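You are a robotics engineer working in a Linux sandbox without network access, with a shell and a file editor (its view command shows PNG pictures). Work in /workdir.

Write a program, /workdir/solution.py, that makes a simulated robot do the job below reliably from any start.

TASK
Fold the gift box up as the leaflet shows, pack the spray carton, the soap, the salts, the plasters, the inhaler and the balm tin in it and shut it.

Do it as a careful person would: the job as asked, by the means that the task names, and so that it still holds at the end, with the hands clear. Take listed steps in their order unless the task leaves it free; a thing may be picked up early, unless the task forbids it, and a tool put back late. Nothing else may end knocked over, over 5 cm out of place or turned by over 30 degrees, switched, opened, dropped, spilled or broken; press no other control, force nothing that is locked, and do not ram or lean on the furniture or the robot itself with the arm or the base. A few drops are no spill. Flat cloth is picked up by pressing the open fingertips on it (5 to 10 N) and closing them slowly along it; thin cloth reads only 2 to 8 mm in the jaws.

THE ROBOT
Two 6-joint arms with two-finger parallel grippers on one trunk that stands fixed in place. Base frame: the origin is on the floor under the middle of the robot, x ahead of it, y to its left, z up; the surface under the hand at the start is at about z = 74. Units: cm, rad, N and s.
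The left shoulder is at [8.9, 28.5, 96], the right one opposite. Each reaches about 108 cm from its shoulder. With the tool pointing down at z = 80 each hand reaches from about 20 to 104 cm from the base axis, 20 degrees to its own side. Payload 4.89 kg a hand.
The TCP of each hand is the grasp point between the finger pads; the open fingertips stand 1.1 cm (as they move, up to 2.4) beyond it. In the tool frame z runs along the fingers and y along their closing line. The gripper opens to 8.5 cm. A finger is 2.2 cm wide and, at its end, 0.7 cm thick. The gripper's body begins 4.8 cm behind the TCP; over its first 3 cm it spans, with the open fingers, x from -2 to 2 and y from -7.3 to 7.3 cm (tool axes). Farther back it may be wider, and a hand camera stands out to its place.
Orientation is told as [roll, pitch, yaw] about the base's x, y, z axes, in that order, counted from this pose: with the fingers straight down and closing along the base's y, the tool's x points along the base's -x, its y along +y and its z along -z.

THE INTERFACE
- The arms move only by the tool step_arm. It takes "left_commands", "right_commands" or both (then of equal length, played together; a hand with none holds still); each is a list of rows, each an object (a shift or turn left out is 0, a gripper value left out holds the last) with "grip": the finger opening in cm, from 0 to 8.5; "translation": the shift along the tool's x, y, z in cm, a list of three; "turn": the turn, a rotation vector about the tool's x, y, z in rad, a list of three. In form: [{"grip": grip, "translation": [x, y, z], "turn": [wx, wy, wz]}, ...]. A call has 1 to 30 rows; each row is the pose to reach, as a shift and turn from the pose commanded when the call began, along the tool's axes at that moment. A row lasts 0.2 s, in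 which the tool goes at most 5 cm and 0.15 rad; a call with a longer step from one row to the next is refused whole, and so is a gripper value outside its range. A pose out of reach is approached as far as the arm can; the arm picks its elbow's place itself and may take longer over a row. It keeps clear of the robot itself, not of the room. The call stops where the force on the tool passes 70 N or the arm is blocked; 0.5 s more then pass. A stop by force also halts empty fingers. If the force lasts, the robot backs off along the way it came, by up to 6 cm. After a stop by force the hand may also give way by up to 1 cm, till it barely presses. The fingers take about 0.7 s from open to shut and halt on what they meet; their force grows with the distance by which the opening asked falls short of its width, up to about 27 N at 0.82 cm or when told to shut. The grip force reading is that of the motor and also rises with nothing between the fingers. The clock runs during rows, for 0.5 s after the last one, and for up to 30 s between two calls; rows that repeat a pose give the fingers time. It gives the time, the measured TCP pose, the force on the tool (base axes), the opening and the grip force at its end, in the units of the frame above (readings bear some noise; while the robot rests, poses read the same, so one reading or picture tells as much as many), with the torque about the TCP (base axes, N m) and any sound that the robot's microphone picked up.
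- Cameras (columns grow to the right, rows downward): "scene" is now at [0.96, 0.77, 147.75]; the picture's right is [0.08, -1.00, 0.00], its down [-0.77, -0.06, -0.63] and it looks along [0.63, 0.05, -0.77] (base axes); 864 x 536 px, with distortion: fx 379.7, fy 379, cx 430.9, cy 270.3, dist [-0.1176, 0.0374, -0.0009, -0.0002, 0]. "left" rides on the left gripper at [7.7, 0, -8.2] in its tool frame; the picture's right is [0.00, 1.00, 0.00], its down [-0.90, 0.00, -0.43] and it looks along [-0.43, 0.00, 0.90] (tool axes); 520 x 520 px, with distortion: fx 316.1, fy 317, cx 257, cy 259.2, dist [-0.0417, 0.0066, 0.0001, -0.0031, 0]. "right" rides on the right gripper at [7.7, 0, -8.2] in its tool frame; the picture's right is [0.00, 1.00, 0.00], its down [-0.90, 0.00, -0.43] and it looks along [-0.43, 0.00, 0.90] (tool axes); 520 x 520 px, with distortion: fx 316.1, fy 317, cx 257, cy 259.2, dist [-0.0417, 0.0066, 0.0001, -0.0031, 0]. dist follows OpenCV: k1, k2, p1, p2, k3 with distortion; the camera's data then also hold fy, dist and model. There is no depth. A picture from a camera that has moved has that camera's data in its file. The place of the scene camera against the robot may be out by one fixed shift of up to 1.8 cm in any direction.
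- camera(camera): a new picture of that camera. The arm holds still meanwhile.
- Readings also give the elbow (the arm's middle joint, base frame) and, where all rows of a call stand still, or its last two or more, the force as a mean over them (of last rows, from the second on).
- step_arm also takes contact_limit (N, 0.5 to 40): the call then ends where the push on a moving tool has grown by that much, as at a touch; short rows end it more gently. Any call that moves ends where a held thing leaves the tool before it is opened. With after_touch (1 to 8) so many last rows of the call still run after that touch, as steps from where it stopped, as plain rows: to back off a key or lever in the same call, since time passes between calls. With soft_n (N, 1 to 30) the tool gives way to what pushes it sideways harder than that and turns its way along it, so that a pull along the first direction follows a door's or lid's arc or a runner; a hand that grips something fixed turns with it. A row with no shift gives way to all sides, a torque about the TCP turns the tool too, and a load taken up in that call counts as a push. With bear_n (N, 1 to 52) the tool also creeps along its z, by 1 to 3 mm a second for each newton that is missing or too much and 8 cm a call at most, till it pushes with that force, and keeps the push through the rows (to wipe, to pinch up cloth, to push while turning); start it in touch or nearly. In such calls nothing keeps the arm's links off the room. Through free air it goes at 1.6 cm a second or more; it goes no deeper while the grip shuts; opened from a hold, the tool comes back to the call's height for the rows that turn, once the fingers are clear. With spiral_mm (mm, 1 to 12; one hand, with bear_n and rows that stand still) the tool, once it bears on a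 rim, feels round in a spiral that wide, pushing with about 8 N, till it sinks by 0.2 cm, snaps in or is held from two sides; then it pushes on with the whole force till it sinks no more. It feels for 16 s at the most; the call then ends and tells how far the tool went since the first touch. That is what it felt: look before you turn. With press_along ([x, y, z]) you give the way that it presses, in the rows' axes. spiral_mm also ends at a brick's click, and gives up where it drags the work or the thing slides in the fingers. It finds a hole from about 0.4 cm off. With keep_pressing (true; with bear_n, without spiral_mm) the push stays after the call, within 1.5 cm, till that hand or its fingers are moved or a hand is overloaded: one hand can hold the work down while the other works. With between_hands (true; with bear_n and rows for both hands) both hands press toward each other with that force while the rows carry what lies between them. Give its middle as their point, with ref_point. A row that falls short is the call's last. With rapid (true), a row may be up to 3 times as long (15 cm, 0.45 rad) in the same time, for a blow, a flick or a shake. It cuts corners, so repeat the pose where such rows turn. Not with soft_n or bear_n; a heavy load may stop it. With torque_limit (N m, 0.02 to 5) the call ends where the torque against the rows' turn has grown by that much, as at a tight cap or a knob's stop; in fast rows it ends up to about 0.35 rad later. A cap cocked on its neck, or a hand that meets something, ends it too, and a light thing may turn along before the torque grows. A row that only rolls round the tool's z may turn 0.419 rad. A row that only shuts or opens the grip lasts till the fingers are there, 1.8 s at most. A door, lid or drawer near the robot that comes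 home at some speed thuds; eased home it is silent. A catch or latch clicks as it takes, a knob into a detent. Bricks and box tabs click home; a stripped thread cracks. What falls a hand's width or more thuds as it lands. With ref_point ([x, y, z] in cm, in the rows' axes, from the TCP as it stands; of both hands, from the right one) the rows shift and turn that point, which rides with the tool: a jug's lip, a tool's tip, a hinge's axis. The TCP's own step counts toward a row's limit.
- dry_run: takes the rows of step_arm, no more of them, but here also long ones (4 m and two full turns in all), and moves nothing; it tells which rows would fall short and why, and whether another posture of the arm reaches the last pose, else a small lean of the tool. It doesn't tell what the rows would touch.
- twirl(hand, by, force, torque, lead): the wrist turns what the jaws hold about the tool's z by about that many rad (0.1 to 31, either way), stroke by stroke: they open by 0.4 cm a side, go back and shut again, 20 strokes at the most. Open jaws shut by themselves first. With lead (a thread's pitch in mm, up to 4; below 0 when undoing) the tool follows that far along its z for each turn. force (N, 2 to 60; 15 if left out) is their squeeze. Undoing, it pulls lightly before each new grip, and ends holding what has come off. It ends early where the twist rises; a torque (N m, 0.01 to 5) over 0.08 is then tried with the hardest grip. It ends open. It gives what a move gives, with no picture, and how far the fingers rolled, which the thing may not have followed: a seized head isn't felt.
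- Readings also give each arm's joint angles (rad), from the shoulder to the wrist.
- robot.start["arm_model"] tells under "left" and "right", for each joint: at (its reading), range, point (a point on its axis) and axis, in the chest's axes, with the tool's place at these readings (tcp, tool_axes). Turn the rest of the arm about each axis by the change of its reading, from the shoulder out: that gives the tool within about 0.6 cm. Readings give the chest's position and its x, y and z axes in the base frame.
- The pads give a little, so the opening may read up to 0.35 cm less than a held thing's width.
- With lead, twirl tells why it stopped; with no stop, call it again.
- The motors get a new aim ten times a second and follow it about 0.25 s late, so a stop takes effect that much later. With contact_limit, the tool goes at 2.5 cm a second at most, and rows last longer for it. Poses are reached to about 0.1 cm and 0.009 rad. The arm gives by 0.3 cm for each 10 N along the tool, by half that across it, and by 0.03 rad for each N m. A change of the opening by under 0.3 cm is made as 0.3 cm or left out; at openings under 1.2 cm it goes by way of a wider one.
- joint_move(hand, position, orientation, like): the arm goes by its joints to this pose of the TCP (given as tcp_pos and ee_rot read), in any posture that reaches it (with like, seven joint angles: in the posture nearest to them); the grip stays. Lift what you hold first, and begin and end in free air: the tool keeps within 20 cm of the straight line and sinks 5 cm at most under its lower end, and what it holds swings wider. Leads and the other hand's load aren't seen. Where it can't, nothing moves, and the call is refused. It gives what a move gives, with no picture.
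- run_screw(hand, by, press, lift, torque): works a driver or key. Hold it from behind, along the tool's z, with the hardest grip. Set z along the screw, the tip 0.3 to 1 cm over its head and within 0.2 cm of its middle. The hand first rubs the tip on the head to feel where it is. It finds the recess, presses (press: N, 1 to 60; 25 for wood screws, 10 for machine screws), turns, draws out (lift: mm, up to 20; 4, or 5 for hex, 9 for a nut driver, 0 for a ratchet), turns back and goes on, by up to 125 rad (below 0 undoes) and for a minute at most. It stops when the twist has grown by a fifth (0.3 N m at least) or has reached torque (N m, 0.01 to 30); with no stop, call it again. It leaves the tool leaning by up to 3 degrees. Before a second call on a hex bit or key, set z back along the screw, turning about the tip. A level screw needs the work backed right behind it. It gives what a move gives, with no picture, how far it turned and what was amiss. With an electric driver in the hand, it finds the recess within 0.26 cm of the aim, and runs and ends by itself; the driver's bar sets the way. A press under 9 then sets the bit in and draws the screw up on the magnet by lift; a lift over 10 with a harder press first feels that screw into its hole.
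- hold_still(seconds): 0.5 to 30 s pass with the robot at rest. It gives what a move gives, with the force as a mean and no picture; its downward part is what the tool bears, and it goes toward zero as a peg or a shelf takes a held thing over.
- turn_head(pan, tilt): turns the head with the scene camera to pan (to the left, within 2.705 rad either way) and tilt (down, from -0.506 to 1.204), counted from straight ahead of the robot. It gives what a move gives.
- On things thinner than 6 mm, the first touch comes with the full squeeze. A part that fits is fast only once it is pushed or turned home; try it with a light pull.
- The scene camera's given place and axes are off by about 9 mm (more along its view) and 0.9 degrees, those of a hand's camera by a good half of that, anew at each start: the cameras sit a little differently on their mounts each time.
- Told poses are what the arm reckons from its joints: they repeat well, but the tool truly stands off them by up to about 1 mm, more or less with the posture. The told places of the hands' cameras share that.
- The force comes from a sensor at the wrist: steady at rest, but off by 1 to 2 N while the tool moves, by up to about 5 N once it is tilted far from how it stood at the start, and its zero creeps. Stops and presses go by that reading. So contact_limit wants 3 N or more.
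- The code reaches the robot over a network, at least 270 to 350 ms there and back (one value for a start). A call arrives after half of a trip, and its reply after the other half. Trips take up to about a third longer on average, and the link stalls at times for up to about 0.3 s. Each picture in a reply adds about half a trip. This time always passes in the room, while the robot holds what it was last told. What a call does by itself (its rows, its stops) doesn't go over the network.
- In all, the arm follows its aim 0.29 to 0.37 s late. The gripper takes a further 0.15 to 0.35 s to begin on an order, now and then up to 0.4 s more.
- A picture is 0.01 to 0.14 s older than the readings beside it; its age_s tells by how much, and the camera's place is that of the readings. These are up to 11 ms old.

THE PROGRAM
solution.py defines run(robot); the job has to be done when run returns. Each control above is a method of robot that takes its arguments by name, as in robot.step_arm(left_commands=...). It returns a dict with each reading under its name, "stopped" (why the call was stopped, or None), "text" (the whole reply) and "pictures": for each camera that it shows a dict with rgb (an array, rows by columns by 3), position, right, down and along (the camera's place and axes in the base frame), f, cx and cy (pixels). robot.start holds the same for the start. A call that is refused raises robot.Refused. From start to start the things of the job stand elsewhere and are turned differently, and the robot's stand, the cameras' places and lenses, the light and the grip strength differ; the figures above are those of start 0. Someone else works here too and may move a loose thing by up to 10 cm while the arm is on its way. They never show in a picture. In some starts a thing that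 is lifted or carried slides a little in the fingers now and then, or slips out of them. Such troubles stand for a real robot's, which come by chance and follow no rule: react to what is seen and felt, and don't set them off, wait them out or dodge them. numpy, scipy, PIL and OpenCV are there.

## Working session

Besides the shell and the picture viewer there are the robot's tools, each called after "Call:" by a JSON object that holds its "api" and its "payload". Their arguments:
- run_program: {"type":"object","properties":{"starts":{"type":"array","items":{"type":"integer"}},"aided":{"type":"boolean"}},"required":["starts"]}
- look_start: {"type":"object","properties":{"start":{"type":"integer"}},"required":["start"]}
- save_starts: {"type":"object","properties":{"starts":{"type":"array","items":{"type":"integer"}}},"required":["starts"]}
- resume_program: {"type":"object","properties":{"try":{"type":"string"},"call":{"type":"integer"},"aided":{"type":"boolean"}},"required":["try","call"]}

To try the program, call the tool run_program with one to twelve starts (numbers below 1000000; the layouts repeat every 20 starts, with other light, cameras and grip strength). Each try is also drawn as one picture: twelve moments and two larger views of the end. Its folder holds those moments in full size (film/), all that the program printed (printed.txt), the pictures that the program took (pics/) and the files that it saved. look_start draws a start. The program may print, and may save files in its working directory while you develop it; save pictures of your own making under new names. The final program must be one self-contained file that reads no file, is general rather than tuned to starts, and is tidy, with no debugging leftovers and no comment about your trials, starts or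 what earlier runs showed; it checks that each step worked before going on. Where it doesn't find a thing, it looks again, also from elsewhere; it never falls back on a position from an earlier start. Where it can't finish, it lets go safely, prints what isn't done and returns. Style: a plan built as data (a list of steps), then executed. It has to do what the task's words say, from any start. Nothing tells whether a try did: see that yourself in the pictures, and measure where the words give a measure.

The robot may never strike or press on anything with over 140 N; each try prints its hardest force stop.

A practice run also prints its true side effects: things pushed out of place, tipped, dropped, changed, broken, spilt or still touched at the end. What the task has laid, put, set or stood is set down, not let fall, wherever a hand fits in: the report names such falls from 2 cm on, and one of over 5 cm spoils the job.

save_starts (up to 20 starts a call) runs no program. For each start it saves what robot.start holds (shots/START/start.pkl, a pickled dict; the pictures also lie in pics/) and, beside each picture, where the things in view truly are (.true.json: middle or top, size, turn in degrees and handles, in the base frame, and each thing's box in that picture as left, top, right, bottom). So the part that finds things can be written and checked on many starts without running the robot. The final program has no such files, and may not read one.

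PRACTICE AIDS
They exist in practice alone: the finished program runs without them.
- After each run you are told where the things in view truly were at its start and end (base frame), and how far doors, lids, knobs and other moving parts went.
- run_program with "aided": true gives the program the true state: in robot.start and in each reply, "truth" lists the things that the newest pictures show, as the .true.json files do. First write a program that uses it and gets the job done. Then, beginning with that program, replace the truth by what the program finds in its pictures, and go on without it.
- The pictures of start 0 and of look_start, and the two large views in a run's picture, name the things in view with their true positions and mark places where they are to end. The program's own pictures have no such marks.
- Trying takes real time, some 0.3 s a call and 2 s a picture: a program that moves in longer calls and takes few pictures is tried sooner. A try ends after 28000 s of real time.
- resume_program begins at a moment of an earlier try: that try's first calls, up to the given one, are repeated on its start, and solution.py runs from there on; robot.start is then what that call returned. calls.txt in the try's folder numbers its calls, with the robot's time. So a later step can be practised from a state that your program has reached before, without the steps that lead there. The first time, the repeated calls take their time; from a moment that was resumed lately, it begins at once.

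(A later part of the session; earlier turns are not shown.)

View /tmp/a.png

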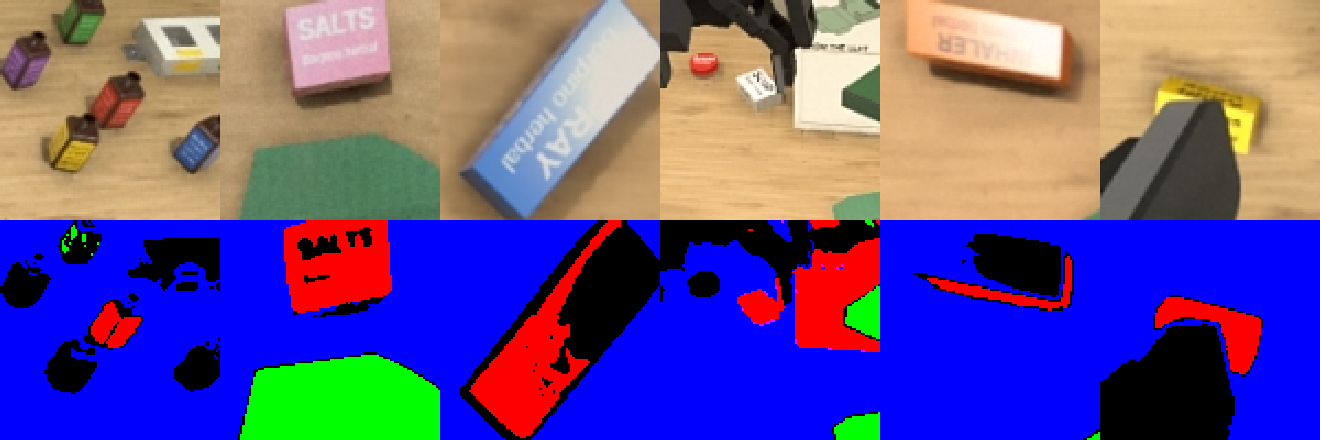

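```bash
cd /workdir/runs; for r in 022 023 025 026 027 028 031 033 034; do echo "=== $r"; sed -n '/^def run/,$p' ${r}_start0/solution.py | cut -c1-230; done; cat /tmp/l2.txt
```

```text
=== 022
def run(robot):
    g=Rig(robot); F,B='left','right'
    j=Job(g,F,B)
    j.hold(F,0,-3.5)
    j.side(B,-1); j.side(B,1)
    j.ear(B,1,1); j.ear(B,-1,1); j.st(B,'ears')
    j.park(B); j.park(F); j.hold(B,0,3.5); j.st(B,'held')
    j.g.go(F,tool(j.b,(-12,-12,12)))
    j.ear(F,-1,-1); j.ear(F,1,-1); j.st(F,'ears')
    j.nudge(F,1,-4); j.nudge(F,-1,-4); j.st(F,'nudged')
=== 023
def run(robot):
    g=Rig(robot); F,B='left','right'
    j=Job(g,F,B); j.st(F,'start')
    j.raise_front(F); j.roll(F)
=== 025
def run(robot):
    g=Rig(robot); F,B='left','right'
    j=Job(g,F,B); j.st(F,'start')
    j.raise_front(F); j.roll(F)
=== 026
def run(robot):
    g=Rig(robot); F,B='left','right'
    j=Job(g,F,B); j.st(F,'start')
    j.roll(F)
=== 027
def run(robot):
    g=Rig(robot); F,B='left','right'; h=F
    j=Job(g,F,B); N=['fw','wt','iw']
    def G(y,z,w,grip=False): return tool(j.b,(0,-7.15+y-w/2,z),w=w,grip=grip)
    g.grip(h,0); j.st(h,'sq',N); print(g.last[h+'_finger_force'])
    j.wait(5); j.st(h,'wait',N)
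    for dz in (0.15,0.15,0.2):
        rel(g,h,Z*dz); j.st(h,'up',N)
    g.grip(h,3); j.st(h,'open',N)
    g.go(h,G(2.5,1.7,3),G(2.5,0.6,3),step=0.3); j.st(h,'low',N)
    g.grip(h,0); j.st(h,'sq',N); print(g.last[h+'_finger_force'])
    for k in range(3): rel(g,h,j.b.d(0,-0.25,0)); j.st(h,'out',N)
    for dz in (0.15,0.15,0.2):
        rel(g,h,Z*dz); j.st(h,'up',N)
    g.grip(h,3); j.st(h,'open',N)
=== 028
def run(robot):
    g=Rig(robot); F,B='left','right'; h=F
    j=Job(g,F,B); N=['fw','wt','iw','rs','ls']
    rep=g.go(h,(g.cmd[h][0]+Z*0.2,None)); print(rep['text'][-300:], list(rep)); j.st(h,'up',N)
    rep=g.grip(h,3);print(rep['text'][-300:]); j.st(h,'open',N)
    j.up(h,10); g.grip(h,0)
    g.go(h,tool(j.b,(0,-6.8,5.6)))
    for z in (5.0,4.7,4.4):
        rep=g.go(h,tool(j.b,(0,-6.8,z))); j.st(h,'press',N); print(rep['text'][-100:])
    j.wait(8); j.up(h,12); j.st(h,'free',N)
=== 031
def run(robot):
    g=Rig(robot); F,B='left','right'
    j=Job(g,F,B); j.st(F,'start')
    j.up(F,14); settle(g,F); j.hold_rim(F); j.st(F,'rim')
    j.pinch_lid(B); j.up(B,24); j.push_up(B); j.shut(B)
    j.wait(10); j.up(B,16); j.st(B,'free'); j.park(F); j.wait(20); j.st(B,'free')
=== 033
def run(robot):
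    g=Rig(robot); F,B='left','right'
    j=Job(g,F,B); j.st(F,'start')
    g.go(F,tool(j.b,(0,-6.0,5.8)),tool(j.b,(0,-6.0,4.6)),step=1); j.st(F,'press')
    j.park(F); j.park(B)
    g.go(F,tool(j.b,(0,10,16),(0,sd(30),-cd(30))))
    j.hold(F,0,16.5); j.st(F,'held')
    j.flap(B,(9.2,19),(1,0),3.92,(-1,0,0),18,125,0.5)
    j.flap(B,(-9.2,19),(-1,0),3.92,(-1,0,0),18,125,0.5)
    g.go(B,tool(j.b,(-5,30,12),x=(-1,1,0)))
    j.flap(B,(0,25.25),(0,1),3.95,(0,1,0),17,175,15)
    j.park(B)
    j.up(F,14); settle(g,F); j.hold_rim(F); j.st(F,'rim')
    j.pinch_lid(B); j.up(B,24); j.push_up(B); j.shut(B)
    j.wait(2); j.up(B,16); j.st(B,'free'); j.park(F); j.wait(20); j.st(B,'free')
=== 034
def run(robot):
    g=Rig(robot); F,B='left','right'
    j=Job(g,F,B); j.st(F,'start')
    g.go(F,tool(j.b,(0,-6.0,5.8)),tool(j.b,(0,-6.0,4.6)),step=1); j.st(F,'press')
    j.park(F); j.park(B)
    g.go(F,tool(j.b,(0,10,16),(0,sd(30),-cd(30))))
    j.hold(F,0,16.5); j.st(F,'held')
    j.flap(B,(9.2,19),(1,0),3.92,(-1,0,0),18,174,0.5)
    j.flap(B,(-9.2,19),(-1,0),3.92,(-1,0,0),18,174,0.5)
    g.go(B,tool(j.b,(-5,30,12),x=(-1,1,0)))
    j.flap(B,(0,25.25),(0,1),3.95,(0,1,0),17,103,0.5)
    j.park(B)
    j.up(F,14); settle(g,F); j.hold_rim(F); j.st(F,'rim')
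    j.pinch2(B); j.up(B,28); j.push_up(B,35); j.shut2(B)
    j.wait(2); j.up(B,16); j.st(B,'free'); j.park(F); j.wait(20); j.st(B,'free')
0.12 0.31 spray(-4.1,-0.5)U gV; soap(-3.0,3.7)U gU; salts(6.6,1.3)V gV; plasters(2.2,2.5)V gV; inhaler(-2.8,-4.0)U gU; balm(4.6,-3.3)U gU
0.03 0.25 spray(-4.1,0.4)U gV; soap(-3.3,-3.4)U gU; salts(-4.2,3.9)U gU; plasters(6.5,-0.3)V gV; inhaler(2.2,4.3)U gV; balm(2.4,-1.2)U gV
0.01 0.17 spray(4.1,-2.6)U gV; soap(-3.7,2.7)V gU; salts(-3.8,-2.9)V gU; plasters(4.6,2.5)V gU; inhaler(-7.1,0.1)V gV; balm(0.5,3.5)V gV
0.00 0.20 spray(2.3,1.4)V gU; soap(6.3,0.5)V gV; salts(-5.9,1.5)U gV; plasters(-1.5,2.3)V gV; inhaler(2.8,-4.1)U gU; balm(-4.6,-3.1)V gU
0.00 0.20 spray(-5.5,1.4)V gU; soap(2.6,2.6)V gU; salts(6.6,1.2)V gV; plasters(-1.5,2.3)V gV; inhaler(-2.9,-4.0)U gU; balm(4.6,-3.3)U gU
```

```bash
cd /workdir/runs; for r in 027 028 034 035; do echo "=== $r"; cat ${r}_start0/log.txt | sed 's/np.float64//g; s/(\[5[0-9.]*, [0-9.]*, [0-9.]*\], [0-9.]*, [0-9]*)//' | cut -c1-170; done
```

```text
=== 027
sq 287 [-0.02 -6.27  1.65] w 2.11 [-2.8  1.2  4.6] wt 92 iw 69 fw 89 
22.7
wait 294 [-0.1  -6.48  1.69] w 1.8 [ 1.1 -2.2  4.8] wt 80 iw 87 fw 89 
up 296 [-0.1  -6.5   1.69] w 1.73 [-0.2 -3.8  3.1] wt 77 iw 90 fw 89 
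up 299 [-0.1  -6.54  1.69] w 1.63 [ 0.7 -4.  -2.5] wt 76 iw 93 fw 90 
up 302 [-0.12 -6.79  1.71] w 0.91 [  1.3 -10.9  -6.1] wt 70 iw 110 fw 90 
open 305 [-0.14 -6.76  1.83] w 3.05 [0.9 0.2 0.5] wt 76 iw 103 fw 90 
low 309 [ 0.03 -6.31  0.55] w 3.05 [-0.3 -0.   0.3] iw 102 fw 90 wt 77 
sq 312 [-0.01 -6.8   0.46] w 0.91 [ -0.4 -14.9   4. ] iw 102 fw 90 wt 78 
26.9
out 314 [ 0.   -6.78  0.46] w 0.91 [-0.6 -5.9  0.3] iw 102 fw 90 wt 78 
out 317 [ 0.   -6.78  0.46] w 0.91 [-2.9 -1.3  4. ] iw 102 fw 90 wt 78 
out 319 [ 0.01 -6.79  0.45] w 0.91 [ 1.3  7.8 -0.1] iw 102 fw 90 wt 79 
up 322 [ 0.02 -6.82  0.46] w 0.91 [-0.8  7.5 -1.1] iw 102 fw 90 wt 79 
up 324 [ 0.02 -6.84  0.46] w 0.91 [ 1.8  5.4 -5.2] iw 102 fw 90 wt 79 
up 326 [-0.03 -6.76  0.54] w 0.91 [ 0.7  7.  -9.9] iw 102 fw 90 wt 78 
open 329 [-0.02 -6.75  0.71] w 3.05 [0.5 0.5 0.3] iw 100 fw 90 wt 79 
=== 028
 angles: [0.454, 0.771, 0.0, 1.724, 2.691, 1.059, 0.365]
right_elbow: [32.3, -28.41, 126.53]
left joints allow a turn about the tool's z of: [3.316, -2.618]
chest position: [-0.03, 0.0, 96.01]
chest axes: [[1.0, 0.0, 0.0006], [0.0, 1.0, -0.0001], [-0.0006, 0.0001, 1.0]]
head pan, tilt: [0.08, 0.883] ['stopped', 'text', 't', 'left_tcp_pos', 'left_ee_rot', 'left_force', 'left_torque', 'left_grip_width', 'left_finger_force', 'left_joint ang
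up 300 [-0.1  -6.65  1.7 ] w 1.32 [ 1.6 -8.  -5.8] wt 70 iw 110 fw 90 rs 88 
gles: [0.454, 0.771, 0.0, 1.724, 2.691, 1.059, 0.365]
right_elbow: [32.29, -28.41, 126.41]
left joints allow a turn about the tool's z of: [3.316, -2.793]
chest position: [-0.04, -0.03, 96.01]
chest axes: [[1.0, 0.0, 0.0007], [0.0, 1.0, 0.0002], [-0.0007, -0.0002, 1.0]]
head pan, tilt: [0.08, 0.883]
open 304 [-0.15 -6.76  1.81] w 3.05 [-0.   0.8 -0.2] wt 76 iw 103 fw 90 rs 89 
press 311 [ 0.02 -6.66  5.28] w 0.0 [1.  0.5 2.3] wt 79 iw 100 fw 90 rs 89 
xes: [[1.0, 0.0, 0.0007], [0.0, 1.0, 0.0002], [-0.0007, -0.0002, 1.0]]
head pan, tilt: [0.08, 0.883]
press 314 [ 0.01 -6.68  5.21] w 0.0 [-2.6 -0.8  8.8] wt 81 iw 98 fw 90 rs 89  heard: click, click
009], [0.0, 1.0, 0.0002], [-0.0009, -0.0002, 1.0]]
head pan, tilt: [0.08, 0.883]
heard: click, click
press 316 [ 0.01 -6.65  5.2 ] w 0.0 [-4.2 -0.8 14.8] wt 81 iw 98 fw 90 rs 89 
xes: [[1.0, 0.0, 0.0011], [0.0, 1.0, 0.0003], [-0.0011, -0.0003, 1.0]]
head pan, tilt: [0.08, 0.883]
free 328 [ 0.   -6.64  9.79] w 0.0 [ 0.7  0.1 -0.5] wt 82 iw 97 fw 90 rs 89 ls 89 
=== 034
start 329 [-0.01 -6.63  9.77] w 0.0 [ 0.6  0.5 -0.5] wt 82 rbe 92 lbe 92 iw 97 fw 90 rs 89 ls 89 
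press 333 [ 0.05 -5.86  4.84] w 0.0 [0.8 3.6 5.6] wt 82 iw 97 fw 90 rbe 92 lbe 92 rfe 90 rs 89 
held 352 [ 0.09 16.47  0.39] w 0.0 [-7.4 -6.8 39.3] rbe 92 ls 89 rs 89 iw 97 
  lifted [(0.81, (23.4), (6.3)), ((0.59), (17.8), (10.0)), ((0.6), (13.9), (9.4)), ((0.76), (15.3), (9.2))]
lift 367 [15.   18.96  2.18] w 0.0 [-0.3 -0.8 -0.1] lid 0 lw 18 rw 0 flap 0 
over 374 [ 7.43 18.98  0.74] w 0.0 [ 2.  -0.6  2.8] lw 171 lid 0 flap 0 rw 0 
rest 379 [10.83 19.    9.13] w 0.0 [-0.8 -0.8 -0.9] lid 0 lw 97 rw 0 flap 0 
  lifted [(0.81, (14.8), (1.9)), ((0.94), (15.3), (6.9)), ((1.05), (18.4), (10.2)), ((1.03), (22.5), (12.4))]
lift 392 [-15.26  19.01   1.99] w 0.0 [ 0.1 -1.  -0.4] lid 0 rw 10 lw 97 flap 0 
over 400 [-7.35 19.02  0.69] w 0.0 [-2.2 -1.6  3.3] rw 172 lid 0 lw 97 flap 0 
rest 405 [-10.74  19.03   9.08] w 0.0 [-0.3 -0.9 -0.7] lid 0 rw 97 lw 97 flap 0 
  lifted [(0.77, (20.0), (2.9)), ((0.65), (17.3), (7.0)), ((0.63), (18.0), (8.4)), ((0.6), (16.5), (7.6))]
lift 421 [-0.04 31.07  2.31] w 0.0 [-0.3 -1.1 -0.2] lid 0 flap 16 lw 97 rw 97 
over 428 [-0.03 26.02  3.01] w 0.0 [-1.5  3.5 -0.9] flap 99 lid 0 lw 97 rw 97 
rest 433 [-0.02 28.51  9.09] w 0.0 [-0.4 -1.2 -0.9] lid 0 lw 97 rw 97 flap 54 
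rim 450 [ 0.08 -7.09  5.16] w 0.0 [-1.4 -4.3 14.4] wt 82 fw 90 iw 97 ls 89 rs 89 lbe 92 rbe 92 flap 54 
pinch 456 [-0.01 26.09  1.53] w 0.31 [0.2 0.4 1.4] flap 57 lid 0 
raised 468 [-0.13  6.73 19.51] w 0.31 [-0.8 -1.5 -1. ] flap 41 lid 10 
let go 475 [-0.22 18.38 20.44] w 3.0 [-0.3 -1.2 -1.2] flap 55 lid 0 
back up 487 [-0.    7.74 16.52] w 0.0 [0.5 1.8 0.9] wt 82 flap 54 fw 90 iw 97 lid 7 lw 97 rw 97 ls 89 
52 491 [ 0.    0.2  11.05] w 0.0 [1.4 1.5 2.5] wt 82 lid 50 fw 90 flap 54 rw 97 lw 97 bw 91 ls 89 
64 496 [-0.03 -0.13  9.77] w 0.0 [1.  0.6 2.9] lid 57 flap 54 lw 97 rw 97 wt 82 bw 91 fw 90 
bent 500 [ 0.01 -6.49  6.57] w 0.0 [ 3.4 -8.4 -0.2] lid 56 flap 64 wt 82 fw 90 lw 97 rw 97 bw 90 
in 503 [ 0.02 -4.95  4.72] w 0.0 [ 5.5 -3.7  2.6] wt 85 lid 58 flap 97 fw 89 rw 97 lw 97 bw 91 rs 89 ls 89 
in 503 [-0.02 -0.07  9.57] w 0.0 [-6.3 15.3 38.6] wt 86 lid 58 flap 97 fw 89 rw 97 lw 97 bw 91 rs 89 ls 89 
alone 507 [-0.04  3.08  7.67] w 0.0 [1.2 0.9 2.6] lid 63 flap 49 bw 87 wt 87 rw 97 lw 97 fw 89 
shut84 510 [-0.06  2.4   6.84] w 0.0 [1. 2. 3.] lid 72 flap 49 bw 90 wt 87 rw 97 fw 89 lw 97 rs 89 
shut90 512 [-0.13  2.22  6.06] w 0.0 [0.9 3.4 5.6] lid 84 bw 90 wt 87 rw 97 lw 97 flap 47 rs 89 ls 89 fw 89 
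shut94 515 [-0.15  2.11  5.97] w 0.0 [-7.7 47.8 14.3] lid 85 bw 91 rw 97 lw 97 wt 87 rs 89 flap 38 ls 89 fw 89 
stopped: stopped in row 1 (right hand): the force on the tool passed its limit 
shut96 517 [-0.16  2.12  6.  ] w 0.0 [0.2 1.9 3.5] lid 86 bw 90 rw 97 lw 97 wt 87 rs 89 flap 38 ls 89 fw 89 
stopped: stopped in row 2 (left hand): the force on the tool passed its limit a
free 523 [-0.08  3.89 10.71] w 0.0 [0.1 3.4 2.9] lid 58 flap 44 rw 97 lw 97 bw 74 rbe 89 lbe 89 wt 87 rs 89 iw 92 ls 89 fw 89 
free 551 [-0.09  3.87 10.55] w 0.0 [0.6 0.8 1. ] lid 58 flap 44 rw 97 lw 97 bw 74 rbe 89 lbe 89 wt 87 rs 89 ls 89 iw 92 fw 89 
=== 035
start 492 [ 0.15 -7.35  4.97] w 0.0 [ 1.3 -5.3 14.2] wt 82 lid 50 fw 90 iw 97 flap 54 rfe 90 rw 97 lw 97 bw 91 
stop 496 [-0.07 -8.22  1.93] w 0.0 [ 1.7 -5.1 -0.2] fw 90 wt 82 lid 50 flap 54 rw 97 bw 91 
67 499 [ 0.02 -1.91  9.1 ] w 0.0 [0.9 1.7 1.8] fw 90 wt 82 lid 67 flap 54 rw 97 lw 97 bw 91 
ready 503 [-0.09 -9.73  7.22] w 0.0 [ 0.7 -0.6  0. ] flap 54 lid 66 wt 82 fw 90 rw 97 lw 97 bw 91 
half 506 [-0.11 -8.55  5.83] w 0.0 [ 1.3 -3.6  0.5] flap 75 wt 82 lid 67 fw 90 rw 97 lw 97 bw 90 
bent 509 [-0.1  -7.39  5.1 ] w 0.0 [ 1.6 -7.7  0.3] flap 92 wt 82 lid 69 fw 90 rw 97 lw 97 bw 89 
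in 512 [-0.14 -7.32  5.12] w 0.0 [ 0.2 -1.2  2.6] wt 82 flap 93 lid 83 fw 89 rw 97 lw 97 bw 88 
in 512 [-0.09 -2.85  7.19] w 0.0 [0.1 1.8 2.9] wt 82 flap 93 lid 84 fw 89 rw 97 lw 97 bw 87 
alone 517 [-0.07 -2.78  7.17] w 0.0 [0.9 0.6 1.2] fw 89 wt 82 flap 92 lid 84 rw 97 lw 97 bw 87 
shut86 519 [-0.03 -2.97  6.31] w 0.0 [0.3 0.9 2.3] fw 89 wt 82 flap 90 lid 89 rw 96 lw 97 bw 87 
shut91 522 [-0.05 -3.04  5.52] w 0.0 [0.4 1.1 3.4] fw 90 wt 82 lid 93 flap 86 rw 96 bw 88 lw 96 
shut95 524 [-0.06 -3.06  5.14] w 0.0 [-0.5  0.5  9.6] fw 90 wt 82 lid 95 flap 84 bw 88 rw 96 
free 530 [-0.07 -3.09 13.86] w 0.0 [ 0.7  0.2 -0.2] fw 90 wt 82 iw 97 flap 84 lid 95 rw 96 rs 90 lw 96 ls 90 bw 88 
free 559 [-0.04 -3.1  13.89] w 0.0 [0.1 0.5 0. ] lid 95 wt 82 iw 97 flap 84 fw 90 rw 96 lw 96 bw 88 
```

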